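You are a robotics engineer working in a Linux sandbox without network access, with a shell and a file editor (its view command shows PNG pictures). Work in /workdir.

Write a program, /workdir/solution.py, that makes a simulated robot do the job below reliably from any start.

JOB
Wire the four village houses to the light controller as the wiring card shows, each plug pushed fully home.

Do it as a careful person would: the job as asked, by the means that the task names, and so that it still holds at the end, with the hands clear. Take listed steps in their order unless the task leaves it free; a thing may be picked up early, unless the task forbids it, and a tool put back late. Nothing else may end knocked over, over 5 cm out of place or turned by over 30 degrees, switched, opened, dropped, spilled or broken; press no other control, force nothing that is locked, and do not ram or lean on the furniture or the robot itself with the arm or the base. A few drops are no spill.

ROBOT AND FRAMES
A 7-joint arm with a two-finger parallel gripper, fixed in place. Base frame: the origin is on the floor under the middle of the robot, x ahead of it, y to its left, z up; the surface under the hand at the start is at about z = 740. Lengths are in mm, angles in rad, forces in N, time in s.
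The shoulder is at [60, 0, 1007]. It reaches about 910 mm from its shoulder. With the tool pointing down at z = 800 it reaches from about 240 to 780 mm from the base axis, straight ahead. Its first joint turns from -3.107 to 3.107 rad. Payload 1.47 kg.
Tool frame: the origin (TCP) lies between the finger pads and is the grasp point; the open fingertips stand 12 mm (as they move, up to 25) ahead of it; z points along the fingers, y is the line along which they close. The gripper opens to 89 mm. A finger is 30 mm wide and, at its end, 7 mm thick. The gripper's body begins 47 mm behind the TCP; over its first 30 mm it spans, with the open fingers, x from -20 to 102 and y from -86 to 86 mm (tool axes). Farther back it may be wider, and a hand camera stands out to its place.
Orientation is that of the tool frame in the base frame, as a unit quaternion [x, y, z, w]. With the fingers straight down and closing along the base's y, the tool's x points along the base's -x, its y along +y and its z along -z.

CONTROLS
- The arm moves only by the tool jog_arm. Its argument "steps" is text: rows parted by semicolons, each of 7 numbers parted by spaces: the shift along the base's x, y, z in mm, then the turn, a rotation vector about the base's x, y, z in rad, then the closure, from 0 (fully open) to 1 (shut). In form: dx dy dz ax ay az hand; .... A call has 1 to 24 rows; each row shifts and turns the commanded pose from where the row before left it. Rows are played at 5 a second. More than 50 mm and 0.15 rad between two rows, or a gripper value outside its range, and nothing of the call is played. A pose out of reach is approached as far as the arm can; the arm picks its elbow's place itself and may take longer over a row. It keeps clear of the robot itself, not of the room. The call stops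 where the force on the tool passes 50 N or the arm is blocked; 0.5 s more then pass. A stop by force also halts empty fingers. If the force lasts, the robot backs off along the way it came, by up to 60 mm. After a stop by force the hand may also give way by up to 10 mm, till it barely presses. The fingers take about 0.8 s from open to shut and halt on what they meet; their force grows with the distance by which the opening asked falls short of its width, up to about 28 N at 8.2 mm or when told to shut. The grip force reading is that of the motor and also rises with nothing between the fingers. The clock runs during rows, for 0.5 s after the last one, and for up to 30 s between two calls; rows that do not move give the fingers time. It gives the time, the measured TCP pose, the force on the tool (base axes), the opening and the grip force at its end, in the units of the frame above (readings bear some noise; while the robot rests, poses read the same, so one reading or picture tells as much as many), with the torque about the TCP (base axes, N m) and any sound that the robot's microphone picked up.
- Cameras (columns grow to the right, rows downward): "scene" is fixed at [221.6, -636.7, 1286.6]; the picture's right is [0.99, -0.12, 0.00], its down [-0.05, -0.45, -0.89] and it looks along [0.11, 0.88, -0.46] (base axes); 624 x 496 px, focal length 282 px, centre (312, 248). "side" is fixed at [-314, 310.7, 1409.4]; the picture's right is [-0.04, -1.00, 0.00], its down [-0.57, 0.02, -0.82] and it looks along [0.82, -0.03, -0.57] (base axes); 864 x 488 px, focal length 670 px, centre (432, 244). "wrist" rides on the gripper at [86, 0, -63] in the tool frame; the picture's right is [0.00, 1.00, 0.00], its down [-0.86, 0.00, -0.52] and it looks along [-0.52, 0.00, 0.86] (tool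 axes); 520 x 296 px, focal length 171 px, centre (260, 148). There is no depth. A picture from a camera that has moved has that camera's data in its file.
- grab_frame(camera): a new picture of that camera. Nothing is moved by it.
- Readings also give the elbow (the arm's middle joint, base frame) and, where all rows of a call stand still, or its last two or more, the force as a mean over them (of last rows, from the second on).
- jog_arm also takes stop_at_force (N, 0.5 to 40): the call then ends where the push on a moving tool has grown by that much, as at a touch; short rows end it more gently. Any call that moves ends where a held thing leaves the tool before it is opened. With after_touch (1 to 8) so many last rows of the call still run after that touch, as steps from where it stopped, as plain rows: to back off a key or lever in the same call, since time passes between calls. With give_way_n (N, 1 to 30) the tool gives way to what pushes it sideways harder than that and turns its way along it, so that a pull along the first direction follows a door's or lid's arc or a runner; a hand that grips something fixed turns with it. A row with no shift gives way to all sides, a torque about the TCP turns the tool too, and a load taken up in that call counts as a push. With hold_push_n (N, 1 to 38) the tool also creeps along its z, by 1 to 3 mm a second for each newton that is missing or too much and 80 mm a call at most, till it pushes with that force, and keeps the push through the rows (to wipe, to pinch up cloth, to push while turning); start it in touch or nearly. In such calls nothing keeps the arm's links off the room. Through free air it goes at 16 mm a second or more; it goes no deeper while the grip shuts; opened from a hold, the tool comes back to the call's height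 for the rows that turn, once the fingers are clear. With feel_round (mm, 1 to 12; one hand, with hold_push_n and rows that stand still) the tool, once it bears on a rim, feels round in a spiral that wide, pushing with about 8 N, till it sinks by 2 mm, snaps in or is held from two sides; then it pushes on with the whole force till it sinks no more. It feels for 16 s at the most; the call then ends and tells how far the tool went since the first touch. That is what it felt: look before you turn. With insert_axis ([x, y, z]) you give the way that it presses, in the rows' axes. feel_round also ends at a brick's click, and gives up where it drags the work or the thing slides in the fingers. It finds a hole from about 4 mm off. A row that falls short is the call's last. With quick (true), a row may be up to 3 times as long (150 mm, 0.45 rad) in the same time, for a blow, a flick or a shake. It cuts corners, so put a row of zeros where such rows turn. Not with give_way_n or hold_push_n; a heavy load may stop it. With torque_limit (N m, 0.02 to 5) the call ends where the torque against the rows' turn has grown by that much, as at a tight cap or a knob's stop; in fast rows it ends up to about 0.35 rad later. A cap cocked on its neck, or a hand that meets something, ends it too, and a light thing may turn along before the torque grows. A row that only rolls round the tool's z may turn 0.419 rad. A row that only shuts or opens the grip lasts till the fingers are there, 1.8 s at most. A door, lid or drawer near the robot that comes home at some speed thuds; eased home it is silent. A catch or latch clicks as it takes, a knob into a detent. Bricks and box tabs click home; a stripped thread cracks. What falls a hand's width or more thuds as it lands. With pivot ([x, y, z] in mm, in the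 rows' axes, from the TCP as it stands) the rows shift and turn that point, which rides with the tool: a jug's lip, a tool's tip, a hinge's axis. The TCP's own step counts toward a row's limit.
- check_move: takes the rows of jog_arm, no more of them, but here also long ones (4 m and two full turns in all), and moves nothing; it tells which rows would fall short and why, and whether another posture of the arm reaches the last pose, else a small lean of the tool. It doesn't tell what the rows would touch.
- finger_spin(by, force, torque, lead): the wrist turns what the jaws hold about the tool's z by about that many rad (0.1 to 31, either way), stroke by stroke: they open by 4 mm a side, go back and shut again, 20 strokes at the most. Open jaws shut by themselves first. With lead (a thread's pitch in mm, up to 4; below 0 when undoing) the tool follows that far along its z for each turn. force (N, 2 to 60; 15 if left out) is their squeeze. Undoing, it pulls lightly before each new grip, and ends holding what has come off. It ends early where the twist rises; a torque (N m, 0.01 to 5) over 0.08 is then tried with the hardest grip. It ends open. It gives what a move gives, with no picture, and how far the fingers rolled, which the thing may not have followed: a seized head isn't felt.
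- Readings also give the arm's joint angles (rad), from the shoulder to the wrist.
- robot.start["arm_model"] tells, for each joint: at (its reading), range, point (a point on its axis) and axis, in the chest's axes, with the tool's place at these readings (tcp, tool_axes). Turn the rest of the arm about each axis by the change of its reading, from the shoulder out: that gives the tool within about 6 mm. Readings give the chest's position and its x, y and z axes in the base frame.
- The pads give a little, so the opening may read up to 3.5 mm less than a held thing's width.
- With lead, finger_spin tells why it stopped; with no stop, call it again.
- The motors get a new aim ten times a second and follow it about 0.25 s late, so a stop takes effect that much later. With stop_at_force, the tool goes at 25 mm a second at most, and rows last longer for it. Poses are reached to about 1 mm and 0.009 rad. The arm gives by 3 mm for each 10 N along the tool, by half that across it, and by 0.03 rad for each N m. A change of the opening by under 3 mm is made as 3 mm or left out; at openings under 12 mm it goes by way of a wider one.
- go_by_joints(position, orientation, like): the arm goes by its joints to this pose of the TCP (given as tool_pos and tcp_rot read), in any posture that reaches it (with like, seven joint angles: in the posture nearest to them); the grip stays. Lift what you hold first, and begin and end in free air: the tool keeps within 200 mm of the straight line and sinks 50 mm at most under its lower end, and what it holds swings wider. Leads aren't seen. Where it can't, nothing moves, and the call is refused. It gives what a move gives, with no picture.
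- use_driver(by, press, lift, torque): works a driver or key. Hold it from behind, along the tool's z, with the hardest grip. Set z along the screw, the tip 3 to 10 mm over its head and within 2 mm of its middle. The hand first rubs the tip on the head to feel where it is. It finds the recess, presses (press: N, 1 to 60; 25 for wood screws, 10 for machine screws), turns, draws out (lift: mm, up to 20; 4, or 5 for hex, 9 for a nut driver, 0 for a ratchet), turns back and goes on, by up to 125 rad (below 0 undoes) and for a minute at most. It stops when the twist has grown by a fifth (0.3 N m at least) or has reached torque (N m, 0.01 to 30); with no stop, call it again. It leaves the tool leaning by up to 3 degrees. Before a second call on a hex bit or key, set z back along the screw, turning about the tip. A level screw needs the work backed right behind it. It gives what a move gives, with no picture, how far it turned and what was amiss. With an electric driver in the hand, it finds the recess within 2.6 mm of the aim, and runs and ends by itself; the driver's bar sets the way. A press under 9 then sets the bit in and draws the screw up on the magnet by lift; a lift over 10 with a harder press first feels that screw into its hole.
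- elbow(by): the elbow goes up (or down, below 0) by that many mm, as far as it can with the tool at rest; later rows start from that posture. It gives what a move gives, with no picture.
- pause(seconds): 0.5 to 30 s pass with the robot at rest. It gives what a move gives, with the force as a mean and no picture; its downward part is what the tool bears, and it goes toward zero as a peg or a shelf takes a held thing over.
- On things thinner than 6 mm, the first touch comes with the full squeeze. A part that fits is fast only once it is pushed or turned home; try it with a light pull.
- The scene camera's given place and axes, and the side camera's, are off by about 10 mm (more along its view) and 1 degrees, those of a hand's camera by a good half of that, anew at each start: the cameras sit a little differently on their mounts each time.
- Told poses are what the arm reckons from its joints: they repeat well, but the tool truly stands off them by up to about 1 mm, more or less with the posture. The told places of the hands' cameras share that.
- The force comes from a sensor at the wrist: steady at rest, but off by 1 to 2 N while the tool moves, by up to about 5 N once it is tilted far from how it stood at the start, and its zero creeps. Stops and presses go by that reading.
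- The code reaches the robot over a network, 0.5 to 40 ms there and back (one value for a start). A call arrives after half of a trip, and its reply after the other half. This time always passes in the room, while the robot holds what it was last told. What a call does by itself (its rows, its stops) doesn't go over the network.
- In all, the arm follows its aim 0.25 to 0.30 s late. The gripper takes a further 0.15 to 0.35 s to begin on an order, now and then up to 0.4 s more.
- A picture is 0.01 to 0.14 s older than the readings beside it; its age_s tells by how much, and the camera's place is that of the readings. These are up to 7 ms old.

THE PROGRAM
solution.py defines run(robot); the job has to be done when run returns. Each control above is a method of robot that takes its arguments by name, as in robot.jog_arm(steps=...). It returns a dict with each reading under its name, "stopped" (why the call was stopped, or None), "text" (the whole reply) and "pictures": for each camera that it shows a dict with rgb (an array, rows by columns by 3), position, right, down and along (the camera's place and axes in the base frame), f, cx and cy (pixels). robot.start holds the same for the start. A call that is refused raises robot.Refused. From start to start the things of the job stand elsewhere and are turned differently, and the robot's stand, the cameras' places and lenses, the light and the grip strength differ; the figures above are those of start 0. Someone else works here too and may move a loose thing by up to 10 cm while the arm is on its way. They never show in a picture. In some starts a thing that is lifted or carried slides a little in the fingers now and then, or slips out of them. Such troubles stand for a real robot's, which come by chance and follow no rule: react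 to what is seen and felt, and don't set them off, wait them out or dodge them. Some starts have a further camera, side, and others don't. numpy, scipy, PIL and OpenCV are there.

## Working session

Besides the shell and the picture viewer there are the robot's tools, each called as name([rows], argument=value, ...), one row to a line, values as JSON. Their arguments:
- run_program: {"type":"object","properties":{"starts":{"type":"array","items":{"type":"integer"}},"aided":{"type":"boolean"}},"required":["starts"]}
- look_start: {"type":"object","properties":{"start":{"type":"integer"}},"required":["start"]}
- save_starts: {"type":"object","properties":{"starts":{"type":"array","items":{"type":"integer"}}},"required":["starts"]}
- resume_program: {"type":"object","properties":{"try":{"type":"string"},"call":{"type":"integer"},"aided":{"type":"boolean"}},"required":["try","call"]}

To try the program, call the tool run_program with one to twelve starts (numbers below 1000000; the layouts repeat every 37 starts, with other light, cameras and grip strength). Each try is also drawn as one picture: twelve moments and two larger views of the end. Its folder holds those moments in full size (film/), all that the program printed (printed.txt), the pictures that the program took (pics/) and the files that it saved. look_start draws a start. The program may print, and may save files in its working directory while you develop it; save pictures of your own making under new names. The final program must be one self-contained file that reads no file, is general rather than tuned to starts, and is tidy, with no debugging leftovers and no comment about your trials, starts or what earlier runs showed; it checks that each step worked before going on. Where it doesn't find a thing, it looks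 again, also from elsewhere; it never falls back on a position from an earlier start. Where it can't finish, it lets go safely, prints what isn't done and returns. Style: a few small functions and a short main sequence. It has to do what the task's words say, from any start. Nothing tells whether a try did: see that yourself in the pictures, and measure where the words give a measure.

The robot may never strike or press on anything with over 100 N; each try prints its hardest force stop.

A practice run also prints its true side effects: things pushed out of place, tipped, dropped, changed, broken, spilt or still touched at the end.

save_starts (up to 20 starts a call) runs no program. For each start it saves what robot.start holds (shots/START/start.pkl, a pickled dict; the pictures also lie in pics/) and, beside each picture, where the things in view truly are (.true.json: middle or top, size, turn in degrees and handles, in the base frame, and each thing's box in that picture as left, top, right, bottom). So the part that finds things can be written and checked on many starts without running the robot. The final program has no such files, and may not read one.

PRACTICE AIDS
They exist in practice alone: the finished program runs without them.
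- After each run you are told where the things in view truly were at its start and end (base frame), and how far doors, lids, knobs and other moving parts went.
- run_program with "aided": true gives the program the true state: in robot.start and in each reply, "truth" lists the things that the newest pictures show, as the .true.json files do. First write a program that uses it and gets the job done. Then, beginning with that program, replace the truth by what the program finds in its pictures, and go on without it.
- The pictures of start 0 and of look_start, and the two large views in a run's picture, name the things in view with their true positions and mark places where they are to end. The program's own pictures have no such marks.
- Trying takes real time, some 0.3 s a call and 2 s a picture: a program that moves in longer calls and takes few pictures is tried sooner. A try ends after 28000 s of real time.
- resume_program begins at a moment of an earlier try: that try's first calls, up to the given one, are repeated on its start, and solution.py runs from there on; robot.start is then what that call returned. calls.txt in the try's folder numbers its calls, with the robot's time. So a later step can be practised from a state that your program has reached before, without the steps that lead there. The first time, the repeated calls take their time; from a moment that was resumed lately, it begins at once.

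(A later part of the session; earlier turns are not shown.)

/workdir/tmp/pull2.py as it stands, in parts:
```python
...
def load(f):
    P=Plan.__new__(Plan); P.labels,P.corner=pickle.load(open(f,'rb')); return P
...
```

```bash
cd /workdir; sed -n 420,760p solution.py
```

```text
    grey = cv2.GaussianBlur(view.rgb.min(2).astype(np.float32), (0, 0), 0.7) + 1
    ink = ((1 - grey / cv2.dilate(grey, np.ones((13, 13)))) / 0.5).clip(0, 1)
    paper = (1 - ink) * (grey > 0.72 * view.rgb.max(2))
    lines = CARD_LINES[:, None]
    looks = [(ink, on_card([155, 163], lines + [-13, -4, 4, 13])), (ink, on_card(range(-48, 121, 24), lines - 9.5)),
             (ink, np.r_[on_card([-188, -166], lines - 6), on_card(range(-140, -70, 20), lines)]),
             (paper, on_card([-203, 137, 180, 200], lines + [-14, 0, 14])),
             (paper, np.r_[on_card([-45, -30, 100, 118], lines + [2, 14]), on_card([-130, -90], lines + [-20, 20])])]
    poses = lattice(np.arange(-220, 221, 8), np.arange(190, 360, 14), np.arange(-0.25, 0.26, 0.06))
    return locate(eye, view, looks, poses)


def hues(tint):
    """How much a printed colour, given as a share of the paper's, looks like each named one."""
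    r, g, b = tint
    return {"red": r - max(g, b), "green": g - max(r, b), "blue": b - max(r, g), "yellow": min(r, g) - b,
            "white": tint.min() - 0.85}


def digits(patch):
    """How much a printed sign looks like each digit."""
    def likeness(strokes):
        pattern = np.zeros((44, 32), np.float32)
        cv2.polylines(pattern, [np.array(strokes) + (16, 22)], False, 1.0, 5)
        return cv2.matchTemplate(patch, -cv2.GaussianBlur(pattern, (0, 0), 2), cv2.TM_CCOEFF_NORMED).max()
    return {number: likeness(strokes) for number, strokes in DIGITS.items()}


def read_column(names, likenesses):
    """The order of the names that suits a column's four entries best, or None if another is nearly as good."""
    ranking = sorted((sum(likeness[name] for likeness, name in zip(likenesses, order)), order)
                     for order in permutations(names))
    return ranking[-1][1] if ranking[-1][0] - ranking[-2][0] > 0.2 else None


def read_columns(eye, view):
    """The card's houses, lead colours and outlets, line by line."""
    pose, _ = spot_card(eye, view)

    def patch(xs, hs):
        return eye.sample(view, placed(on_card(xs, hs), pose[None]).reshape(len(xs), len(hs), 3).transpose(1, 0, 2))

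    def colour(xs, hs):
        return np.median(patch(xs, hs).reshape(-1, 3), 0) + 1

    houses = [colour(range(-187, -166, 4), h + np.arange(-10, 1, 2)) / colour(range(-145, -70, 5), [h + 20])
              for h in CARD_LINES]
    leads = [colour(range(-45, 120, 5), h + np.arange(-11, -7.5)) / colour([-45, -35, 105, 115], [h + 4, h + 12])
             for h in CARD_LINES]
    numbers = [patch(range(138, 181), h + np.arange(-27, 28)).mean(2) for h in CARD_LINES]
    return (read_column(HOUSES, [*map(hues, houses)]), read_column(COLOURS, [*map(hues, leads)]),
            read_column(OUTLETS, [*map(digits, numbers)]))


def read_card(arm, eye):
    """For each lead's colour, the places u of its two sockets."""
    for u, h, lean in ((0, 370, 0.85), (90, 420, 0.8), (-90, 420, 0.8), (0, 330, 0.95), (160, 370, 0.9)):
        arm.travel(np.array([u, LANE_N, h]), np.pi / 2 + 0.25, lean)
        view = eye.look()
        columns = read_columns(eye, view)
        if all(columns):
            return {colour: sorted([HOUSES[house], OUTLETS[outlet]]) for house, colour, outlet in zip(*columns)}
    raise Stuck("the wiring card could not be read")


# ---------------------------------------------------------------- finding the leads

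Plug = namedtuple("Plug", "colour p heading score")
TABLE, UNSEEN = len(COLOURS), len(COLOURS) + 1
TRACK_STEP = 4
# The leads' colours and the table's own, each divided by the table's, and how far shade may dim them
TINTS = np.array([[0.38, 0.70, 1.55], [1.24, 0.43, 0.50], [1.62, 1.87, 2.33], [0.51, 1.10, 0.79], [1, 1, 1]])
DIMMEST = (0.5, 0.5, 0.66, 0.5, 0.2)


def classify(tints):
    """Which of TINTS each colour is nearest to, with shade allowed for."""
    misses = []
    for tint, dimmest in zip(TINTS, DIMMEST):
        light = (tints @ tint / (tint @ tint)).clip(dimmest, 1.25)
        misses.append(((tints - light[:, None] * tint) ** 2).sum(1))
    return np.argmin(np.transpose(misses) * [1, 1, 1.2, 0.55, 1], 1)


def plug_outline(slope):
    """Points on and round a plug seen at a slope along its axis, and weights: above 0 where its colour shows."""
    points = lattice(np.arange(-36, 37, 1.5), np.arange(-10.5, 11, 1.5), [0])
    x, y = points[:, 0], abs(points[:, 1])
    bulge = slope * np.sqrt((42 - y ** 2).clip(0))
    half = np.select([x > 13.5 + bulge, x > -12.5 - bulge, x > -23], [-9, 6.5, 3.5], 2.0)
    weights = np.where(y < half, 1.0, -0.5 * (y > half + 1) * (y < half + 4.6))
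    weights[(x > 14 + bulge) & (x < 20 + bulge) & (y > 2) & (y < 7)] = -1.0
    weights[(x > 27) & (y < 4)] = -0.7
    return points[weights != 0], weights[weights != 0] / abs(weights).sum()


class Plan:
    """The table from above, in cells of 1 mm: which lead's colour lies where."""

    def __init__(self, eye, views, left=-540, right=540, height=PLUG_H):
        self.corner = np.array([left, EDGE_N + 6])
        u, n = np.meshgrid(np.arange(left, right), np.arange(self.corner[1], 0))
        points = np.stack([u, n, np.full(u.shape, height)], -1)
        self.labels, nearest = np.full(u.shape, UNSEEN), np.full(u.shape, np.inf)
        for view in views:
            pixels = eye.project(view, points)
            seen = (pixels > 1).all(2) & (pixels < [2 * view.centre[0] - 1, view.clear]).all(2)
            distance = np.linalg.norm(points - eye.camera(view)[0], axis=2)
            better = seen & (distance < nearest)
            if better.any():
                rgb = eye.sample(view, points)
                self.labels[better] = classify(rgb[better] / np.median(rgb[seen], 0))
                nearest[better] = distance[better]
        self.labels[[0, -1]] = self.labels[:, [0, -1]] = UNSEEN

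    def read(self, image, places):
        cells = np.rint(places[..., 1::-1] - self.corner[::-1]).astype(int).clip(0, np.array(image.shape) - 1)
        return image[cells[..., 0], cells[..., 1]]

    def places(self, mask):
        return np.argwhere(mask)[:, ::-1] + self.corner

    def lead(self, colour):
        return self.labels == COLOURS.index(colour)

    def others(self, colour):
        return (self.labels < TABLE) & ~self.lead(colour)

    def evidence(self, colour):
        """1 where a lead shows, -1 on the bare table, 0 where it may be hidden."""
        return cv2.GaussianBlur(self.lead(colour) * 1.0 - (self.labels == TABLE), (0, 0), 0.8)

    def plugs(self, colour, slope=0.15):
        """What may be plugs of a colour, whole or half hidden, the clearest first."""
        evidence, (outline, weights), found = self.evidence(colour), plug_outline(slope), []
        thick = self.places(cv2.blur(self.lead(colour) * 1.0, (9, 9)) > 0.7)[::2]
        poses = np.array([[*place, angle] for place in thick for angle in np.arange(0, 6.28, 0.2)]).reshape(-1, 3)
        scores = self.read(evidence, placed(outline, poses)) @ weights
        while len(found) < 4 and len(poses):
            near = poses[scores.argmax()] + lattice(*[np.arange(-2, 2.1, 0.5)] * 2, np.arange(-0.2, 0.21, 0.025))
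            fine = self.read(evidence, placed(outline, near)) @ weights
            pose = near[np.argsort(-fine)[:12]].mean(0)
            found.append(Plug(colour, np.r_[pose[:2], PLUG_H], pose[2], fine.max()))
            ahead, aside = ((poses[:, :2] - pose[:2]) @ turn(UP * pose[2])[:2, :2]).T
            apart = (abs(ahead) > 24) | (abs(aside) > 10)
            poses, scores = poses[apart], scores[apart]
        return found

    def crowding(self, poses, length, near):
        """For each pose, the share of the strips under the two fingers that leads take up."""
        strips = lattice(np.arange(-length / 2, length / 2, 2), np.r_[-near:-21:-2, near:21:2], [0])
        return self.read(self.labels < TABLE, placed(strips, poses)).mean(1)

    def overhangs(self, colour):
        """The places where a lead runs over the table's front edge."""
        rim = self.lead(colour)[:14].astype(np.uint8)
        _, _, boxes, middles = cv2.connectedComponentsWithStats(cv2.morphologyEx(rim, cv2.MORPH_CLOSE, np.ones((3, 3))))
        return [middle + self.corner for box, middle in zip(boxes[1:], middles[1:]) if box[3] > 9]

    def follow(self, colour, start, heading=None):
        """Places TRACK_STEP apart along a lead from a place on it, going straight on where cables cross."""
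        own = cv2.GaussianBlur(self.lead(colour) * 1.0, (0, 0), 1.5)
        others = cv2.dilate(self.others(colour) * 1.0, np.ones((5, 5)))
        gain = np.maximum((3 * own).clip(0, 1.5) - 0.5, 0.45 * others - 0.5) - (self.labels == UNSEEN)
        bends = np.linspace(-0.45, 0.45, 7)
        tracks = lattice(start[:1], start[1:2], np.arange(0, 6.28, 0.15) if heading is None else [heading])[:, None]
        scores, best, top = np.zeros(len(tracks)), tracks[0], 0
        while len(tracks) and tracks.shape[1] * TRACK_STEP < CABLE + 80:
            parents = np.arange(len(tracks)).repeat(len(bends))
            headings = (tracks[:, -1, 2:] + bends).ravel()
            steps = np.c_[tracks[parents, -1, :2] + TRACK_STEP * np.c_[np.cos(headings), np.sin(headings)], headings]
            retraced = (((tracks[parents, :-3, :2] - steps[:, None, :2]) ** 2).sum(2) < 7 ** 2).any(1)
            gains = np.minimum(self.read(gain, steps), np.where(retraced, -0.1, 1))
            scores = (scores[:, None] - 3 * bends ** 2).ravel() + gains
            order = np.argsort(-scores)
            _, distinct = np.unique(np.rint(steps[order] / [2.5, 2.5, 0.25]), axis=0, return_index=True)
            keep = order[np.sort(distinct)][:400]
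            keep = keep[scores[keep] > top - 5]
            tracks, scores = np.concatenate([tracks[parents[keep]], steps[keep, None]], 1), scores[keep]
            if len(keep) and scores[0] > top:
                best, top = tracks[0], scores[0]
        return best[:, :2]

    def seat(self, colour, u):
        """How far along n the middle of a plug in front of a socket is, going by its rear end, or None."""
        ns = np.arange(-3, -48, -1)
        rows = self.read(self.lead(colour), lattice(u + np.arange(-14, 15), ns, [0])).reshape(-1, len(ns))
        middle = 7 + np.convolve(rows[:, 4:20].sum(1), 1 - (np.arange(-7, 8) / 8) ** 2, "valid").argmax()
        left, core, right = np.split(rows[middle - 6:middle + 7], [2, 11])
        wide = left.any(0) & (core.sum(0) > 4) & right.any(0)
        fits = [(2 * wide[max(k - 16, 0):k].mean() - wide[k:k + 8].mean(), n) for k, n in enumerate(ns) if n < -18]
        return max(fits)[1] + 13 if max(fits)[0] > 1.1 else None

    def cable_across(self, u):
        """The colour of a cable that runs along the face across a socket, or None. White doesn't show on a house."""
        flanks = np.array([lattice(u + side * np.arange(10, 16), np.arange(-8, 0), [0]) for side in (-1, 1)])
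        return next((colour for colour in COLOURS if (colour != "white" or u in OUTLETS.values())
                     and self.read(self.lead(colour), flanks).mean(1).min() > 0.15), None)


def survey(arm, eye, again=False):
    """Maps the table from places along the row; a second look is taken from other places."""
    arm.opening = FULL_OPENING
    heading, views, snags = arm.side_heading(), [], []
    places = lattice([-330, -110, 110, 330], [-200], [260]) if again else lattice([-300, -100, 100, 300], [-150], [280])
    for place in places[::-1] if arm.p[0] > 0 else places:
        arm.travel(place - attitude(heading, -0.3) @ eye.mount, heading, -0.3)
        snags.append(arm.reply["stopped"])
        views.append(eye.look())
        arm.unwind()
    arm.wary = any(snags)
    return Plan(eye, views)


# ---------------------------------------------------------------- room for the hand

def hand_hull():
    """Points on the slightly open hand, in the tool's axes."""
    def block(xs, ys, zs):
        return lattice(*(np.linspace(a, b, int(abs(b - a) / 12) + 2) for a, b in (xs, ys, zs)))

    gap = PLUG_OPENING / 2
    links = [block((-10, 10), (0, gap + 25.5 + 0.7 * (back - 27)), (-back, -back)) for back in range(18, 50, 2)]
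    half = np.concatenate(links + [
        block((-16, 16), (gap, gap + 7), (TIPS_Z, 14)), block((-16, 16), (gap, gap + 13), (14, -15)),
        block((-22, 22), (0, 52), (-47, -47)), block((-30, 30), (0, 52), (-90, -90)),
        block((-37, 37), (0, 45), (-150, -200)), block((-58, -30), (0, 25), (-85, -85)),
        block((22, 116), (0, 45), (-62, -62))])
    return np.unique(np.r_[half, half * [1, -1, 1]], axis=0)


HAND = hand_hull()


def hand_fits(arm, p, heading, home):
    """Whether the hand can come down to p without touching the row or the plugs in its sockets."""
    if not arm.reaches(np.r_[p[:2], LANE_H], attitude(heading, LEAN)):
        return False
    points = p + HAND @ attitude(heading, LEAN).T
    boxes = ROW_BOXES + [((u - 7, -45, 0), (u + 7, 0, 48)) for u in home]
    return not any(((points + 2.5 > low) & (points - 2.5 < high)).all(1).any() for low, high in boxes)


def roll_at(arm, u):
    """The least roll about the pin that brings a socket well within reach."""
    rolls = np.copysign(np.arange(0, 0.41, 0.05), arm.shoulder[0] - u)
    return next((roll for roll in rolls if arm.reaches([u, 0, LANE_H], attitude(np.pi / 2, LEAN, roll))), rolls[-1])


def grip_place(plug, roll=0.0):
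    return plug.p + attitude(plug.heading, 0, roll) @ [GRIP_BACK, 0, PLUG_H - GRIP_H]


def can_take(arm, plan, plug, home, crowding):
    tips = (plug.p - (GRIP_BACK - 3) * unit(plug.heading))[:2]
    return (plan.crowding(np.array([[*tips, plug.heading]]), 36, 10)[0] < crowding
            and hand_fits(arm, grip_place(plug), plug.heading, home))


# ---------------------------------------------------------------- gripping and letting go

def hover(arm, p, heading, roll=0.0, later=None):
    arm.opening = PLUG_OPENING
    if not arm.travel(np.r_[p[:2], LANE_H], heading, LEAN, roll, later):
        raise Stuck("the hand did not get there")
    arm.grip(PLUG_OPENING)


def pinch(arm, p, heading, roll=0.0, depth=0.0):
    """Brings the open fingers down astride something, feeling for what may lie under them, and shuts them."""
    arm.pinches.append(p[:2])
    arm.settle(p + 14 * arm.up, heading, LEAN, roll)
    arm.line(arm.target - (14 + depth) * arm.up, step=2.5, stop_at_force=4)
    if arm.p[2] > max(p[2], arm.lowest) + 2:
        raise Stuck("something lies under the fingers")
    arm.grip(0)


def release(arm):
    """Opens the fingers and lifts them straight up, so that cables slide off; one that holds is given slack."""
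    arm.grip(PLUG_OPENING)
    for _ in range(4):
        arm.line(arm.target + max(170 - arm.target[2], 0) * arm.up, stop_at_force=TUG)
        if not arm.reply["stopped"]:
            return
        arm.line(arm.target + 25 * unit(angle_of(arm.force)), stop_at_force=TUG)


def lay_down(arm):
    """Puts whatever is held on the table, clear of the row, and lets go."""
    if arm.opening == 0 and arm.width > 1.5 and arm.p[2] > GRIP_H + 10:
        if arm.target[1] > LANE_N + 1:
            arm.line([arm.target[0], LANE_N, arm.target[2]], roll=0.0, stop_at_force=TUG)
        arm.line(np.r_[arm.target[:2], GRIP_H + 4], step=4, stop_at_force=4)
    release(arm)
    arm.wary = True


# ---------------------------------------------------------------- plugging in

def pin_in_hand(arm, plug):
    """The tip of a just gripped plug's pin in the tool's axes."""
    return (plug.p + PIN * unit(plug.heading) - arm.p) @ arm.rot


def take(arm, eye, plug, u, home):
    """Looks at a plug again from near by and grips it. Returns where its pin is in the hand."""
    hover(arm, grip_place(plug), plug.heading, later=(u * U - 30 * N, np.pi / 2))
    plan = Plan(eye, [eye.look()], int(plug.p[0]) - 80, int(plug.p[0]) + 80)
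    near = [other for other in plan.plugs(plug.colour, slope=0.7) if other.score > 0.55
            and np.linalg.norm(other.p - plug.p) < 12 and abs(wrap(other.heading - plug.heading)) < 0.4]
    if not near or not hand_fits(arm, grip_place(near[0]), near[0].heading, home):
        raise Stuck("the plug is not where it was")
    pinch(arm, grip_place(near[0]), near[0].heading)
    if not 11.5 < arm.width < 14.5:
        raise Stuck("the fingers did not close on the plug alone")
    return pin_in_hand(arm, near[0])


def carry(arm, u, attempt):
    """Takes the held plug to the lane in front of a socket; where the wrist can turn either way round,
    attempts take turns. If the lead snags, it goes back for slack."""
    arm.move(np.r_[arm.target[:2], LANE_H], stop_at_force=TUG)
    if arm.target[1] > LANE_N:
        arm.move(lane(arm.target), stop_at_force=TUG)
    start, heading, ways = arm.target, arm.heading, arm.headings(u * U - 30 * N, np.pi / 2)
    if not arm.line([u, LANE_N, LANE_H], ways[attempt % len(ways)], stop_at_force=TUG):
        arm.line(start, arm.headings(start, heading)[0], stop_at_force=TUG)
        raise Stuck("the plug could not be carried to its socket")
    if arm.width < 11:
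        raise Stuck("the plug has slipped out of the fingers")


def nudge(arm, shift, lean=None):
    """Moves the held plug a little while giving way to the sides. Returns how hard it is pushed ahead then."""
    arm.move(arm.target + shift + (0.3 * (arm.force - arm.unloaded) * [1, 0, 1]).clip(-1.5, 1.5), lean=lean, step=4)
    return (arm.unloaded - arm.force)[1]


def fingers_at_row(arm):
    return (arm.p + arm.rot @ FINGER_FRONT)[1] > -2.2
```

```bash
cd /workdir; sed -n 760,1045p solution.py
```

```text
    return (arm.p + arm.rot @ FINGER_FRONT)[1] > -2.2


def snap_in(arm, pin):
    """Pushes the held plug ahead till it snaps in. One that jams may lie nose-down in the fingers, so the hand
    is tipped back about the pin before it pushes harder. Returns "in", "missed" or "jammed"."""
    touch, leans = None, [LEAN + 0.07 * steps for steps in (1, 2, 3, 4, 0)]
    force = nudge(arm, 8 * N)
    while "snap" not in arm.reply["text"]:
        lever = arm.rot @ pin
        depth = (arm.p + lever)[1]
        if touch is None and force > 2.5:
            touch = depth
        if force > 16 and depth < min(touch + 1.2, 1.5):
            return "missed"
        if force > 32 or fingers_at_row(arm):
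            return "jammed"
        if force > 22 and leans:
            lean = leans.pop(0)
            force = nudge(arm, lever - turn(arm.rot[:, 1] * (arm.angles()[1] - lean)) @ lever, lean)
        else:
            force = nudge(arm, 3 * N)
    return "in"


def press_home(arm):
    """Pushes the held plug on till it goes no deeper, takes the load off it and lets go."""
    while not fingers_at_row(arm):
        depth = arm.p[1]
        force = nudge(arm, 2 * N)
        if force > 25 or force > 19 and arm.p[1] < depth + 0.5:
            break
    arm.move(arm.p, step=6)
    release(arm)


def insert(arm, u, pin):
    """Feels for the socket with the pin, pushes the plug home and lets go of it."""
    roll = roll_at(arm, u)
    front = np.array([u, -10, SOCKET_H]) - attitude(np.pi / 2, LEAN, roll) @ pin
    arm.move(front - 25 * N + 8 * UP, roll=roll, stop_at_force=TUG)
    for aside, up in ((0, 0), (0, 3), (0, -3), (0, 6), (3, 1), (-3, 1)):
        arm.settle(front + aside * U + up * UP, np.pi / 2, LEAN, roll)
        outcome = snap_in(arm, pin)
        if outcome == "in":
            return press_home(arm)
        arm.move(arm.p, step=6)
        arm.line(np.r_[arm.target[0], front[1], arm.target[2]], step=6)
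        if outcome == "jammed":
            break
    raise Stuck("the plug did not go into its socket")


def grip_seated(arm, plug, home):
    """Grips a plug that sits in a socket. Returns where its pin is in the hand."""
    roll = roll_at(arm, plug.p[0])
    arm.unwind()
    hover(arm, grip_place(plug, roll), plug.heading, roll)
    pinch(arm, grip_place(plug, roll), plug.heading, roll)
    home.pop(plug.p[0], None)
    if arm.width < 11:
        raise Stuck("there is no plug in the socket")
    return pin_in_hand(arm, plug)


def unplug(arm, plug, home):
    pin = grip_seated(arm, plug, home)
    arm.move(arm.target - 20 * N, step=2)
    return pin


# ---------------------------------------------------------------- pulling a plug into the open

def loose_plugs(plan, colour, home):
    """What may be plugs of a colour, without those in their sockets."""
    return [plug for plug in plan.plugs(colour)
            if not any(home[u] == colour and abs(plug.p[0] - u) < 25 and plug.p[1] > -32 for u in home)]


def track_from_end(plan, colour, plug, home):
    """A lead's track from a loose end, or None. It is followed from the socket of its other end and from the plug,
    or else from thick spots that may be a half hidden plug. The fullest track is taken."""
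    tracks = [plan.follow(colour, np.array([u, -8]), -np.pi / 2)[::-1] for u in home if home[u] == colour]
    if plug:
        tracks.append(plan.follow(colour, plug.p, plug.heading + np.pi))
    else:
        tracks += [plan.follow(colour, spot.p) for spot in loose_plugs(plan, colour, home)]
    return max(tracks, key=lambda track: len(track) + DICE.uniform(0, 30), default=None)


def cable_hold(arm, plan, colour, track, first, home):
    """Where on a track, early but from its place first on, the fingers can best take the cable alone: not where
    they have been lately, nor where it rises to a socket. Returns the TCP's place, heading and the place's number."""
    numbers = np.arange(first, len(track) - 3)
    ahead, behind = track[numbers + 3] - track[numbers], track[numbers] - track[numbers - 3]
    poses = np.c_[track[numbers], angle_of((ahead + behind).T)]
    clutter = plan.crowding(poses, 38, 6) + plan.read(cv2.blur(plan.others(colour) * 1.0, (21, 21)), poses)
    bend = abs(wrap(angle_of(ahead.T) - angle_of(behind.T)))
    shunned = [(place, 25) for place in arm.pinches[-8:]] + [((u, 0), 100) for u in home if home[u] == colour]
    costs = TRACK_STEP * numbers + 3000 * clutter + 150 * bend + DICE.uniform(0, 40, len(numbers))
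    costs += sum(200 * (np.linalg.norm(track[numbers] - place, axis=1) < radius) for place, radius in shunned)
    for k in np.argsort(costs):
        hold = np.r_[poses[k, :2], GRIP_H]
        for heading in sorted(poses[k, 2] + [0, np.pi], key=lambda heading: abs(wrap(arm.winding(hold, heading)))):
            if hand_fits(arm, hold - 3 * unit(heading), heading, home):
                return hold - 3 * unit(heading), heading, numbers[k]
    raise Stuck("the cable is nowhere free")


def open_place(plan, track, number, tethers):
    """Where to pull a place of a track so that the plug at its start, carried or trailing, ends in the open."""
    end, hold = track[0], track[number]
    taken = ((plan.labels == UNSEEN) | (plan.labels < TABLE)).astype(np.uint8)
    cv2.polylines(taken, [np.rint(track[:number + 20] - plan.corner).astype(np.int32)], False, 0, 9)
    cv2.circle(taken, np.rint(end - plan.corner).astype(int).tolist(), 16, 0, -1)
    room = cv2.distanceTransform(1 - taken, cv2.DIST_L2, 3)
    goals = lattice(np.arange(-340, 341, 20), np.arange(EDGE_N + 55, LANE_N + 1, 15), [0])[:, :2]
    carried, trailing = goals + end - hold, np.tile(end, (len(goals), 1))
    for share in np.linspace(0, 1, 30):
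        hand = hold + share * (goals - hold)
        link = np.linalg.norm(trailing - hand, axis=1, keepdims=True)
        trailing = hand + (trailing - hand) * np.minimum(1, TRACK_STEP * number / link)
    way, drawn = np.linalg.norm(goals - hold, axis=1), np.linalg.norm(trailing - end, axis=1)
    worth = DICE.uniform(0, 10, len(goals)) + 2 * drawn.clip(0, 50) - 0.04 * way - (way - 220).clip(0)
    for ends in (carried, trailing):
        worth += plan.read(room, ends).clip(0, 45) - 0.5 * (abs(ends[:, 1] + 160) - 70).clip(0)
    for u in tethers:
        worth -= 3 * (np.linalg.norm(goals - [u, -40], axis=1) - (CABLE - 80 - TRACK_STEP * number)).clip(0)
    return goals[worth.argmax()]


def take_cable(arm, p, heading):
    hover(arm, p, heading)
    pinch(arm, p, heading, depth=4)
    if arm.width < 1.5:
        raise Stuck("the fingers missed the cable")
    arm.move(np.r_[p[:2], 80], stop_at_force=TUG)


def pull_free(arm, plan, colour, plug, home):
    """Takes a lead by its cable and draws a plug that is hemmed in, hidden or hanging over the edge into the open."""
    tethers, overhangs = [u for u in home if home[u] == colour], plan.overhangs(colour)
    track = track_from_end(plan, colour, plug, home)
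    if plug is None and overhangs and (len(overhangs) % 2 or track is None):
        p, heading, _ = cable_hold(arm, plan, colour, plan.follow(colour, DICE.choice(overhangs)), 4, home)
        u = tethers[0] if tethers else p[0]
        take_cable(arm, p, heading)
        arm.line([u, LANE_N, 240], stop_at_force=TUG)
        arm.line([u, -60, 285], stop_at_force=TUG)
        goal = [u - np.copysign(150, u), LANE_N]
    elif track is not None:
        p, heading, number = cable_hold(arm, plan, colour, track, 12, home)
        goal = open_place(plan, track, number, tethers)
        take_cable(arm, p, heading)
    else:
        raise Stuck("it is not in view")
    arm.move(np.r_[goal, 80], stop_at_force=TUG)
    lay_down(arm)


def draw_away(arm, plan, colour, u, home):
    """Takes a cable in front of the socket that it lies against and draws it gently away from the row."""
    places = plan.places(plan.lead(colour))
    if not len(places):
        raise Stuck("the cable in its way is not in view")
    start = places[np.linalg.norm(places - [u, -75], axis=1).argmin()]
    p, heading, _ = cable_hold(arm, plan, colour, plan.follow(colour, start), 3, home)
    take_cable(arm, p, heading)
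    arm.line([p[0], max(p[1] - 140, EDGE_N + 60), 80], step=4, stop_at_force=4)
    lay_down(arm)


# ---------------------------------------------------------------- checking the sockets

def view_sockets(arm, eye):
    """Maps what is at the height of the sockets, looking down on them."""
    arm.opening, views = FULL_OPENING, []
    for u in sorted((-220, 0, 220), reverse=bool(arm.p[0] > 0)):
        arm.travel(np.array([u, -100, LANE_H + 15]), -np.pi / 2, -0.45)
        views.append(eye.look())
        arm.unwind()
    return Plan(eye, views, -330, 330, SOCKET_H)


def check_sockets(arm, eye, wiring, home, cleared):
    """Brings home up to date. A cable that a plug would pinch is drawn away (three tries a socket), and a plug
    that leaves a doubt is put in afresh, so that it is heard to snap. Once all are in, each is pressed again,
    since work on the other leads may have drawn it out a little."""
    plan, tried, known = view_sockets(arm, eye), len(cleared), len(home)
    seats = {(u, colour): plan.seat(colour, u) for colour, sockets in wiring.items() for u in sockets}
    usual = np.median([SEATED] + [n for n in seats.values() if n is not None])
    for (u, colour), n in sorted(seats.items(), reverse=bool(arm.p[0] > 0)):
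        seen, all_in, cable = n is not None, len(home) == len(SOCKETS), plan.cable_across(u)
        short = np.clip(usual - n, 0, 8) if seen else 0
        plug = Plug(colour, np.array([u, SEATED - 1 - short, SOCKET_H]), np.pi / 2, 1)
        try:
            if cable and (short > 1 or not seen) and cleared.count(u) < 3:
                cleared.append(u)
                if seen or u in home:
                    unplug(arm, plug, home)
                    lay_down(arm)
                draw_away(arm, survey(arm, eye), cable, u, home)
            elif seen != (u in home) or all_in and short > 2:
                insert(arm, u, unplug(arm, plug, home))
                home[u] = colour
            elif all_in:
                grip_seated(arm, plug, home)
                press_home(arm)
                home[u] = colour
        except Stuck as why:
            print(f"{colour} lead: {why}")
            lay_down(arm)
    if len(cleared) > tried or len(home) < known:
        check_sockets(arm, eye, wiring, home, cleared)


# ---------------------------------------------------------------- the job

def choose(plan, wiring, home, setbacks):
    """The lead to work on next and its loose plugs in plain view, in the order to take them. A begun lead comes
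    first, then one that might slide off the table, then the one nearest to the row, before others cover it."""
    options = []
    for colour, sockets in wiring.items():
        loose = sum(u not in home for u in sockets)
        if loose:
            plugs = [plug for plug in loose_plugs(plan, colour, home) if plug.score > PLUG_SCORE][:loose]
            ns = [plug.p[1] for plug in plugs] or [LANE_N]
            at_edge = min(ns) < EDGE_N + 50
            plugs.sort(key=lambda plug: plug.p[1], reverse=not at_edge)
            options.append(((-(setbacks[colour] // 5), loose == 1, at_edge, max(ns)), colour, plugs))
    return max(options, key=lambda option: option[0])[1:]


def socket_for(plug, plugs, sockets):
    """The free socket for a plug: the one on its side of the lead, so that the lead does not cross itself."""
    for other in plugs:
        if other is not plug and len(sockets) == 2:
            return sockets[int(np.cross(unit(plug.heading), other.p - plug.p)[2] > 0)]
    return min(sockets, key=lambda u: abs(u - plug.p[0]))


def wire(arm, eye, wiring, home):
    """Works on one plug at a time, with a fresh look before each, until all are seen to be home."""
    setbacks, cleared, failed, trouble = dict.fromkeys(COLOURS, 0), [], None, False
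    while len(home) < len(SOCKETS) and sum(setbacks.values()) < 80:
        plan = survey(arm, eye, again=trouble)
        colour, plugs = choose(plan, wiring, home, setbacks)
        ready = [plug for plug in plugs if can_take(arm, plan, plug, home, 0.02 + 0.01 * setbacks[colour])
                 and (failed is None or np.linalg.norm(plug.p - failed.p) > 12)]
        failed, trouble = None, False
        try:
            if ready:
                u = socket_for(ready[0], plugs, [u for u in wiring[colour] if u not in home])
                pin = take(arm, eye, ready[0], u, home)
                carry(arm, u, setbacks[colour])
                insert(arm, u, pin)
                home[u] = colour
            else:
                pull_free(arm, plan, colour, plugs[-1 - setbacks[colour] % len(plugs)] if plugs else None, home)
        except Stuck as why:
            print(f"{colour} lead: {why}")
            failed, trouble = ready[0] if ready else None, True
            lay_down(arm)
        before = len(home)
        if trouble:
            check_sockets(arm, eye, wiring, home, cleared)
        if len(home) == len(SOCKETS):
            check_sockets(arm, eye, wiring, home, cleared)
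        setbacks[colour] += trouble or not ready or len(home) < before


def run(robot):
    arm = Arm(robot)
    eye, home = Eye(arm), {}
    try:
        find_row(arm, eye)
        wire(arm, eye, read_card(arm, eye), home)
    except (Stuck, robot.Refused) as why:
        print(f"Giving up: {why}")
        lay_down(arm)
    arm.feel(np.r_[lane(arm.target)[:2], 250])
    missing = [name for name, u in SOCKET_NAMES.items() if u not in home]
    print("Not done: no plug is home in " + ", ".join(missing) if missing else "All eight plugs are home.")
```

```bash
cd /workdir; cat tmp/e3.py; cat tmp/picreplay.py; cat tmp/pull2.py; cat tmp/replan.py; cat mk.sh; cat dev/wrapper.py; cat dev/p8_log.py; ls runs | tail -40
```

```text
import sys,pickle; sys.path.insert(0,'/workdir/dev'); sys.path.insert(0,'/workdir/tmp')
import core; from core import *; from picreplay import PicReplay; from mont import mont
core.LOG=lambda *a:None
r=PicReplay('runs/030_start211'); arm=Arm(r); eye=Eye(arm); find_row(arm,eye); print(eye.fit*[1,1,1,1000,1000,1000,1,1,57.3]); pickle.dump(eye.fit,open('tmp/fit211.pkl','wb'))
home={-69.:'red',163.:'red',23.:'blue',278.:'blue'}; ims=[]
for c in (247,281):
    r.seek(c); vs=[]
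    for i in range(4): arm.reply=r.state(); vs.append(eye.look())
    plan=Plan(eye,vs); im=np.ascontiguousarray(core._PAL[plan.labels]); P=lambda x:np.rint(x[:2]-plan.corner).astype(int).tolist()
    col,plugs=choose(plan,{'white':[-278.,-23.],'green':[-163.,69.]},home,dict.fromkeys(COLOURS,0)); print(col,[(p.p,p.heading,p.score) for p in plugs],plan.overhangs(col))
    for plug in plugs:
      for rep in range(2):
        track=track_from_end(plan,col,plug,home); p,h,n=cable_hold(arm,plan,col,track,12,home); g=open_place(plan,track,n,[]); print(p,h,n*4,g)
        cv2.polylines(im,[np.rint(track-plan.corner).astype(np.int32)],False,(0,255,255),1); cv2.arrowedLine(im,P(p),P(g),(255,0,255),1)
    ims.append(im[::-1,400:].copy()); ims.append(cv2.resize(vs[int(eye.camera(vs[0])[0][0]<0)*3].rgb[:,:,::-1],None,fx=1.3,fy=1.3))
cv2.imwrite('tmp/a.png',mont(ims,2))
"""A stand-in robot that replays a single-file try's wrist pictures; the tool's pose is derived from the camera's."""
import json,numpy as np,cv2
from scipy.spatial.transform import Rotation
from endpics import pics
class PicReplay:
    class Refused(Exception): pass
    def __init__(s,d):
        s.P=pics(d); s.files=list(s.P.values()); s.k=0
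        s.start=dict(s.state(),pictures={'wrist':s.pic()})
    def seek(s,call): s.k=list(s.P).index(call)
    def pic(s):
        b=s.files[s.k][:-4]; p=json.load(open(b+'.json')); p['rgb']=np.ascontiguousarray(cv2.imread(b+'.png')[:,:,::-1]); return p
    def state(s):
        p=s.pic(); a=np.radians(31.0); C=np.array([[0,1,0],[-np.cos(a),0,-np.sin(a)],[-np.sin(a),0,np.cos(a)]]).T
        R=Rotation.from_matrix(np.c_[p['right'],p['down'],p['along']]@C.T)
        return {'tool_pos':list(p['position']-R.apply([86,0,-63])),'tcp_rot':list(R.as_quat()),'ft_force':[0,0,0],'grip_width':88.9,'joint angles':[0]*7,'stopped':None,'text':''}
    def grab_frame(s,camera): p=s.pic(); s.k+=1; return {'pictures':{'wrist':p}}
    def jog_arm(s,**kw): return s.state()
    elbow=go_by_joints=jog_arm
import sys,glob,pickle,os; sys.path.insert(0,'/workdir/dev'); sys.path.insert(0,'/workdir/tmp')
import core; from core import *; from replay import Replay; from mont import mont
def load(f):
    P=Plan.__new__(Plan); P.labels,P.corner=pickle.load(open(f,'rb')); return P
ims=[]
for d in sorted(glob.glob('runs/02[69]_*')):
    home={}; arm=None; cnt=0
    for line in open(d+'/log.txt'):
        w=line.split()
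        if w[0]=='GO': go=(w[1],float(w[-1]))
        if line.startswith('outcome in'): home[go[1]]=go[0]
        if w[0]=='plan': name=w[1]
        if (w[0]=='PULL' and w[2]=='False' or 'nowhere free' in line) and cnt<3:
            c=w[1]; cnt+=1
            if arm is None: arm=Arm(Replay(d)); find_row(arm,Eye(arm))
            plan=load(f'{d}/{name}.pkl'); im=np.ascontiguousarray(core._PAL[plan.labels]); teth=[u for u in home if home[u]==c]
            P=lambda x:np.rint(x[:2]-plan.corner).astype(int).tolist(); arm.pinches=[]
            for rep in range(3):
                track=track_from_end(plan,c,None,home)
                cv2.polylines(im,[np.rint(track-plan.corner).astype(np.int32)],False,(0,255,255),1); cv2.circle(im,P(track[0]),5,(0,0,0),-1)
                try: p,h,n=cable_hold(arm,plan,c,track,12,home)
                except Stuck: print(d,name,'stuck',len(track)); continue
                arm.pinches.append(p[:2]); cv2.arrowedLine(im,P(p),P(open_place(plan,track,n,teth)),(255,0,255),2)
            im=cv2.resize(cv2.copyMakeBorder(im[::-1,190:890],0,3,0,3,cv2.BORDER_CONSTANT),None,fx=.72,fy=.72,interpolation=cv2.INTER_AREA)
            cv2.putText(im,d[14:]+':'+name[:3]+c,(3,210),0,.5,(255,0,255),1); ims.append(im)
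cv2.imwrite('/workdir/tmp/a.png',mont(ims,3))
"""replan.py RUN x y yaw_deg : maps of a single-file try, from its pictures (groups of four survey views)"""
import sys,json,numpy as np,cv2; sys.path.insert(0,'dev'); sys.path.insert(0,'tmp')
import core; from core import *; from endpics import pics; from mont import mont
d='runs/'+sys.argv[1]; P=pics(d); eye=Eye.__new__(Eye); eye.fit=np.zeros(9); eye.fit[6:]=[float(sys.argv[2]),float(sys.argv[3]),np.radians(float(sys.argv[4]))]
def view(f):
    j=json.load(open(f[:-4]+'.json')); return View(np.ascontiguousarray(cv2.imread(f)[:,:,::-1]),np.array(j['position']),np.c_[j['right'],j['down'],j['along']],j['f'],np.array([j['cx'],j['cy']])-.5,190)
ims=[]; grp=[]; lo,hi=int(sys.argv[5]),int(sys.argv[6]); plans={}
for k,f in P.items():
    if not lo<=k<=hi: continue
    v=view(f); pos,ax=eye.camera(v)
    if abs(ax[1,0])>0.9 and pos[2]>200 and ax[2,2]<-0.9: grp.append(v)
    else: grp=[]
    if len(grp)==4:
        plan=plans[k]=Plan(eye,grp); grp=[]; im=np.ascontiguousarray(core._PAL[plan.labels])
        print(k,' '.join('%s(%.0f,%.0f,%.0f|%.2f)'%(p.colour[0],*p.p[:2],np.degrees(wrap(p.heading)),p.score) for c in COLOURS for p in plan.plugs(c) if p.score>PLUG_SCORE))
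        im=cv2.resize(cv2.copyMakeBorder(im[::-1,140:940],0,3,0,3,cv2.BORDER_CONSTANT),None,fx=.64,fy=.64,interpolation=cv2.INTER_AREA); cv2.putText(im,str(k),(3,190),0,.5,(255,0,255),1); ims.append(im)
cv2.imwrite('tmp/a.png',mont(ims,3))
cd /workdir && cat dev/p1_head.py dev/p2_arm.py dev/p3_eye.py dev/p4_map.py dev/p5_work.py dev/p8_log.py > dev/core.py && python3 -c "
import sys; sys.path.insert(0,'dev'); import core"
import sys; sys.path.insert(0,'/workdir/dev')
from rec import Rec
import core
def run(robot):
    r=Rec(robot)
    try: core.run(r)
    finally: r.save()


# ---- development only
np.set_printoptions(precision=1, suppress=True, linewidth=200)
_PAL = np.array([[255,80,0],[0,0,255],[255,255,255],[0,200,0],[70,90,110],[0,0,0]], np.uint8)
_count = [0]
def LOG(tag, *things):
    out = []
    for k, t in enumerate(things):
        if isinstance(t, Plan):
            im = np.ascontiguousarray(_PAL[t.labels])
            for p in things[k + 1]:
                c = placed(np.array([[-12.5,-8,0],[13.5,-8,0],[25,0,0],[13.5,8,0],[-12.5,8,0]]), np.array([[*p.p[:2], p.heading]]))[0,:,:2] - t.corner
                cv2.polylines(im, [np.rint(c).astype(np.int32)], True, (0,255,255), 1)
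            _count[0] += 1; name = '%03d_%s' % (_count[0], tag)
            cv2.imwrite(name + '.png', im[::-1]); out.append(name)
            import pickle; t.labels = t.labels.astype(np.uint8); pickle.dump((t.labels, t.corner), open(name + '.pkl', 'wb'))
        elif isinstance(t, View):
            _count[0] += 1; name = '%03d_%s' % (_count[0], tag)
            cv2.imwrite(name + '.png', t.rgb[:, :, ::-1]); out.append(name)
        elif isinstance(t, list) and t and isinstance(t[0], Plug):
            out.append(' '.join('%s(%.0f,%.0f,%.0f|%.2f)' % (p.colour[0], *p.p[:2], np.degrees(wrap(p.heading)), p.score) for p in t))
        elif isinstance(t, float):
            out.append('%.2f' % t)
        else:
            out.append(t)
    with open('log.txt', 'a') as f: print(tag, *out, file=f)
024_start108
025_start108
026_start140
026_start148
026_start149
026_start159
026_start161
026_start177
026_start179
026_start180
026_start181
026_start182
026_start183
026_start184
027_start161
028_start161
029_start187
029_start188
029_start189
029_start190
029_start191
029_start192
029_start193
029_start194
029_start197
029_start200
029_start201
029_start205
030_start198
030_start206
030_start208
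030_start209
030_start210
030_start211
030_start212
030_start213
030_start214
030_start215
030_start226
030_start242
```

```bash
cd /workdir; sh mk.sh; python3 - <<'E'
import pickle,numpy as np
f=pickle.load(open('tmp/fit211.pkl','rb')); print(f[6],f[7],np.degrees(f[8]))
E
head -20 runs/030_start211/printed.txt; ls runs/030_start211 | head; sed -n 1,3p runs/030_start211/calls.txt; awk 'NR>=225 && NR<=330' runs/030_start211/calls.txt | cut -c1-110 | grep -v grab_frame | head -100
```

```text
579.8910767729126 396.4701464949001 -45.05586584613031
green lead: the fingers missed the cable
green lead: it is not in view
green lead: it is not in view
green lead: it is not in view
green lead: it is not in view
green lead: it is not in view
green lead: it is not in view
green lead: it is not in view
green lead: it is not in view
green lead: it is not in view
green lead: it is not in view
green lead: it is not in view
green lead: it is not in view
green lead: it is not in view
green lead: it is not in view
green lead: it is not in view
green lead: it is not in view
green lead: it is not in view
green lead: it is not in view
green lead: it is not in view
calls.txt
film
film.png
pics
printed.txt
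solution.py
1 0.8 s jog_arm
2 2.5 s jog_arm
3 2.5 s grab_frame
225 416.8 s jog_arm
226 420.5 s jog_arm
227 425.9 s jog_arm
228 430.0 s jog_arm
229 433.6 s jog_arm
230 434.4 s jog_arm
231 435.1 s jog_arm
232 436.3 s jog_arm
233 437.0 s jog_arm
234 437.8 s jog_arm
235 438.5 s jog_arm
236 439.2 s jog_arm
237 440.0 s jog_arm
238 440.7 s jog_arm
239 441.5 s jog_arm
240 442.2 s jog_arm
241 443.0 s jog_arm
242 444.1 s jog_arm
243 445.9 s jog_arm
244 450.8 s jog_arm
245 452.5 s jog_arm
246 455.5 s jog_arm
248 456.4 s elbow
249 458.1 s jog_arm
251 459.3 s elbow
252 460.9 s jog_arm
254 461.7 s elbow
255 463.3 s jog_arm
257 464.1 s elbow
258 469.4 s jog_arm
259 470.6 s jog_arm
260 471.6 s jog_arm
261 472.4 s jog_arm
262 474.6 s jog_arm
263 476.1 s jog_arm
264 477.9 s jog_arm
265 484.1 s jog_arm
266 492.5 s jog_arm
267 494.5 s jog_arm
269 495.3 s elbow
270 497.2 s jog_arm
271 506.5 s jog_arm
272 508.5 s jog_arm
274 509.3 s elbow
275 511.3 s jog_arm
276 520.7 s jog_arm
277 522.6 s jog_arm
279 524.7 s jog_arm
280 532.9 s jog_arm
282 542.2 s jog_arm
284 551.7 s jog_arm
286 561.0 s jog_arm
288 564.1 s jog_arm
289 565.3 s jog_arm
290 566.2 s jog_arm
291 566.9 s jog_arm
292 567.7 s jog_arm
293 568.4 s jog_arm
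294 570.9 s jog_arm
295 572.6 s jog_arm
296 575.3 s jog_arm
297 583.0 s jog_arm
298 586.2 s jog_arm
299 587.7 s jog_arm
300 593.8 s jog_arm
301 596.1 s jog_arm
303 604.8 s jog_arm
305 613.3 s jog_arm
307 621.9 s jog_arm
309 627.7 s jog_arm
310 628.4 s jog_arm
311 629.6 s jog_arm
313 630.7 s jog_arm
314 631.4 s jog_arm
315 632.2 s jog_arm
316 633.9 s jog_arm
317 635.7 s jog_arm
318 639.3 s jog_arm
319 643.9 s jog_arm
320 647.5 s jog_arm
321 648.3 s jog_arm
322 649.4 s jog_arm
323 650.2 s jog_arm
324 650.9 s jog_arm
325 651.7 s jog_arm
326 652.4 s jog_arm
327 653.1 s jog_arm
328 653.9 s jog_arm
329 654.6 s jog_arm
330 655.4 s jog_arm
```

```bash
cd /workdir; python3 tmp/replan.py 030_start211 579.89 396.47 -45.056 0 310
```

```text
32 b(86,-104,157|0.92) b(70,-143,158|0.90) r(-31,-89,15|0.88) r(-42,-59,29|0.90) w(12,-232,-1|0.89) w(12,-189,0|0.87) g(177,-208,-152|0.85) g(197,-249,-150|0.83)
72 b(93,-97,156|0.93) b(76,-136,158|0.84) r(-23,-78,30|0.87) w(19,-182,-1|0.90) w(19,-224,-1|0.87) g(207,-240,-144|0.87) g(184,-202,-153|0.84)
112 b(86,-104,157|0.92) b(70,-142,159|0.81) w(13,-232,-1|0.76) w(11,-189,1|0.68) g(177,-208,-152|0.83) g(197,-248,-151|0.83)
150 b(80,-126,144|0.91) w(13,-233,-1|0.90) w(63,-141,-2|0.80) g(198,-249,-152|0.89) g(179,-212,-161|0.89)
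171 b(103,-147,179|0.87) w(12,-232,0|0.89) w(62,-140,-2|0.78) g(222,-247,-151|0.79) g(206,-236,-152|0.79)
193 w(19,-225,1|0.89) w(69,-134,-3|0.86) g(250,-266,-169|0.85) g(257,-281,-162|0.81)
216 b(209,-213,138|0.85) r(-69,-11,91|0.67) w(13,-233,-0|0.89) w(62,-140,-4|0.82) g(244,-273,-169|0.81) g(250,-287,-162|0.79)
256 w(20,-225,1|0.90) w(67,-120,11|0.77) w(152,-301,-5|0.67) g(251,-266,-169|0.84) g(256,-280,-162|0.77)
287 w(13,-234,1|0.86) w(62,-129,11|0.81) g(246,-275,-168|0.79) g(252,-289,-159|0.80)
308 r(-68,-10,89|0.67) w(13,-233,-0|0.90) w(61,-127,11|0.77)
```

View /workdir/tmp/a.png

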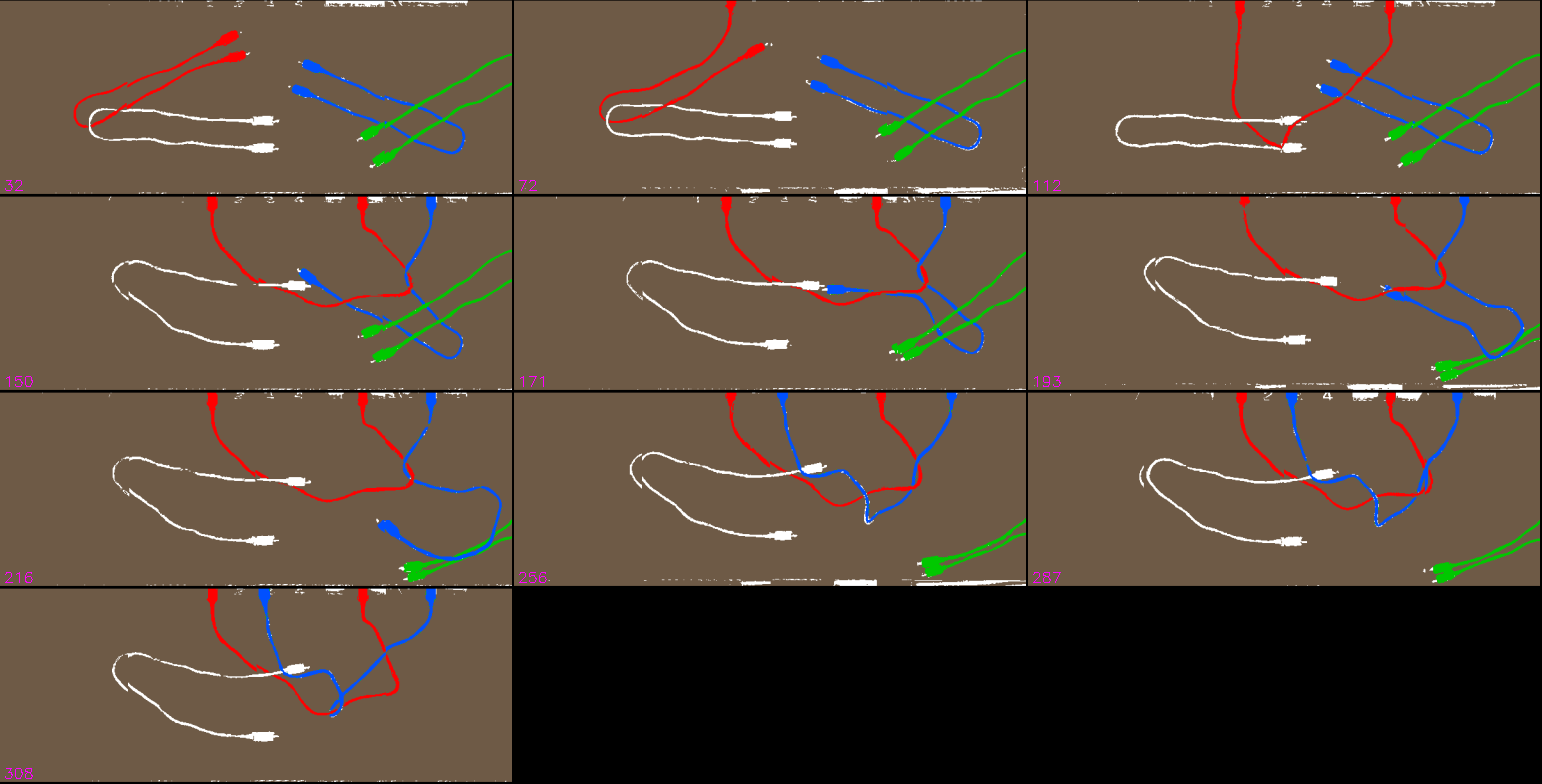

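```bash
cd /workdir; cp -r dev dev_v030; cat tmp/sub.py; grep -n "def open_place" -A 24 dev/p5_work.py; grep -n "def choose" -A 60 dev/p5_work.py; cat dev/x6.py; grep -n "class Stuck" -A3 dev/p1_head.py
```

```text
def sub(f,pairs):
    s=open(f).read()
    for a,b in pairs:
        if isinstance(a,tuple):
            i=s.index(a[0]); j=s.index(a[1],i); s=s[:i]+b+s[j:]; continue
        assert s.count(a)==1,(f,a,s.count(a))
        s=s.replace(a,b)
    open(f,'w').write(s)
245:def open_place(plan, track, number, tethers):
246-    """Where to pull a place of a track so that the plug at its start, carried or trailing, ends in the open."""
247-    end, hold = track[0], track[number]
248-    taken = ((plan.labels == UNSEEN) | (plan.labels < TABLE)).astype(np.uint8)
249-    cv2.polylines(taken, [np.rint(track[:number + 20] - plan.corner).astype(np.int32)], False, 0, 9)
250-    cv2.circle(taken, np.rint(end - plan.corner).astype(int).tolist(), 16, 0, -1)
251-    room = cv2.distanceTransform(1 - taken, cv2.DIST_L2, 3)
252-    goals = lattice(np.arange(-340, 341, 20), np.arange(EDGE_N + 55, LANE_N + 1, 15), [0])[:, :2]
253-    carried, trailing = goals + end - hold, np.tile(end, (len(goals), 1))
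254-    for share in np.linspace(0, 1, 30):
255-        hand = hold + share * (goals - hold)
256-        link = np.linalg.norm(trailing - hand, axis=1, keepdims=True)
257-        trailing = hand + (trailing - hand) * np.minimum(1, TRACK_STEP * number / link)
258-    way, drawn = np.linalg.norm(goals - hold, axis=1), np.linalg.norm(trailing - end, axis=1)
259-    worth = DICE.uniform(0, 10, len(goals)) + 2 * drawn.clip(0, 50) - 0.04 * way - (way - 220).clip(0)
260-    for ends in (carried, trailing):
261-        worth += plan.read(room, ends).clip(0, 45) - 0.5 * (abs(ends[:, 1] + 160) - 70).clip(0)
262-    for u in tethers:
263-        worth -= 3 * (np.linalg.norm(goals - [u, -40], axis=1) - (CABLE - 80 - TRACK_STEP * number)).clip(0)
264-    return goals[worth.argmax()]
265-
266-
267-def take_cable(arm, p, heading):
268-    hover(arm, p, heading)
269-    pinch(arm, p, heading, depth=4)
364:def choose(plan, wiring, home, setbacks):
365-    """The lead to work on next and its loose plugs in plain view, in the order to take them. A begun lead comes
366-    first, then one that might slide off the table, then the one nearest to the row, before others cover it."""
367-    options = []
368-    for colour, sockets in wiring.items():
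369-        loose = sum(u not in home for u in sockets)
370-        if loose:
371-            plugs = [plug for plug in loose_plugs(plan, colour, home) if plug.score > PLUG_SCORE][:loose]
372-            ns = [plug.p[1] for plug in plugs] or [LANE_N]
373-            at_edge = min(ns) < EDGE_N + 50
374-            plugs.sort(key=lambda plug: plug.p[1], reverse=not at_edge)
375-            options.append(((-(setbacks[colour] // 5), loose == 1, at_edge, max(ns)), colour, plugs))
376-    return max(options, key=lambda option: option[0])[1:]
377-
378-
379-def socket_for(plug, plugs, sockets):
380-    """The free socket for a plug: the one on its side of the lead, so that the lead does not cross itself."""
381-    for other in plugs:
382-        if other is not plug and len(sockets) == 2:
383-            return sockets[int(np.cross(unit(plug.heading), other.p - plug.p)[2] > 0)]
384-    return min(sockets, key=lambda u: abs(u - plug.p[0]))
385-
386-
387-def wire(arm, eye, wiring, home):
388-    """Works on one plug at a time, with a fresh look before each, until all are seen to be home."""
389-    setbacks, cleared, failed, trouble = dict.fromkeys(COLOURS, 0), [], None, False
390-    while len(home) < len(SOCKETS) and sum(setbacks.values()) < 80:
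391-        plan = survey(arm, eye, again=trouble)
392-        colour, plugs = choose(plan, wiring, home, setbacks)
393-        LOG("plan", plan, [p for c in COLOURS for p in plan.plugs(c) if p.score > PLUG_SCORE], arm.reply["t"])
394-        ready = [plug for plug in plugs if can_take(arm, plan, plug, home, 0.02 + 0.01 * setbacks[colour])
395-                 and (failed is None or np.linalg.norm(plug.p - failed.p) > 12)]
396-        failed, trouble = None, False
397-        try:
398-            if ready:
399-                u = socket_for(ready[0], plugs, [u for u in wiring[colour] if u not in home])
400-                LOG("GO", colour, ready[0].p, u)
401-                pin = take(arm, eye, ready[0], u, home)
402-                carry(arm, u, setbacks[colour])
403-                insert(arm, u, pin)
404-                home[u] = colour
405-            else:
406-                pull_free(arm, plan, colour, plugs[-1 - setbacks[colour] % len(plugs)] if plugs else None, home)
407-        except Stuck as why:
408-            print(f"{colour} lead: {why}")
409-            LOG("STUCK", colour, why, arm.p, arm.force, arm.width, arm.reply["t"])
410-            failed, trouble = ready[0] if ready else None, True
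411-            lay_down(arm)
412-        before = len(home)
413-        if trouble:
414-            check_sockets(arm, eye, wiring, home, cleared)
415-        if len(home) == len(SOCKETS):
416-            check_sockets(arm, eye, wiring, home, cleared)
417-        setbacks[colour] += trouble or not ready or len(home) < before
418-
419-
420-def run(robot):
421-    arm = Arm(robot)
422-    eye, home = Eye(arm), {}
423-    try:
424-        find_row(arm, eye)
import numpy as np, core
from core import *
def probe(robot):
    robot.start=dict(robot.start,pictures=robot.grab_frame(camera='wrist')['pictures'])
    arm=Arm(robot); eye=Eye(arm); import pickle; eye.fit=pickle.load(open('/workdir/tmp/fit161.pkl','rb')); arm.origin,arm.axes=row_frame(eye.fit[6:])
    wiring={'white':[-278.,-23.],'green':[-163.,69.],'red':[-69.,163.],'blue':[23.,278.]}
    home={u:c for c,us in wiring.items() for u in us}
    check_sockets(arm,eye,wiring,home,[])
    wire(arm,eye,wiring,home)
    arm.feel(np.r_[lane(arm.target)[:2], 250]); LOG('plan',survey(arm,eye),[]); LOG('home',home)
58:class Stuck(Exception):
59-    """A step did not work out; the hand has to be freed and the table looked at again."""
60-
61-
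```

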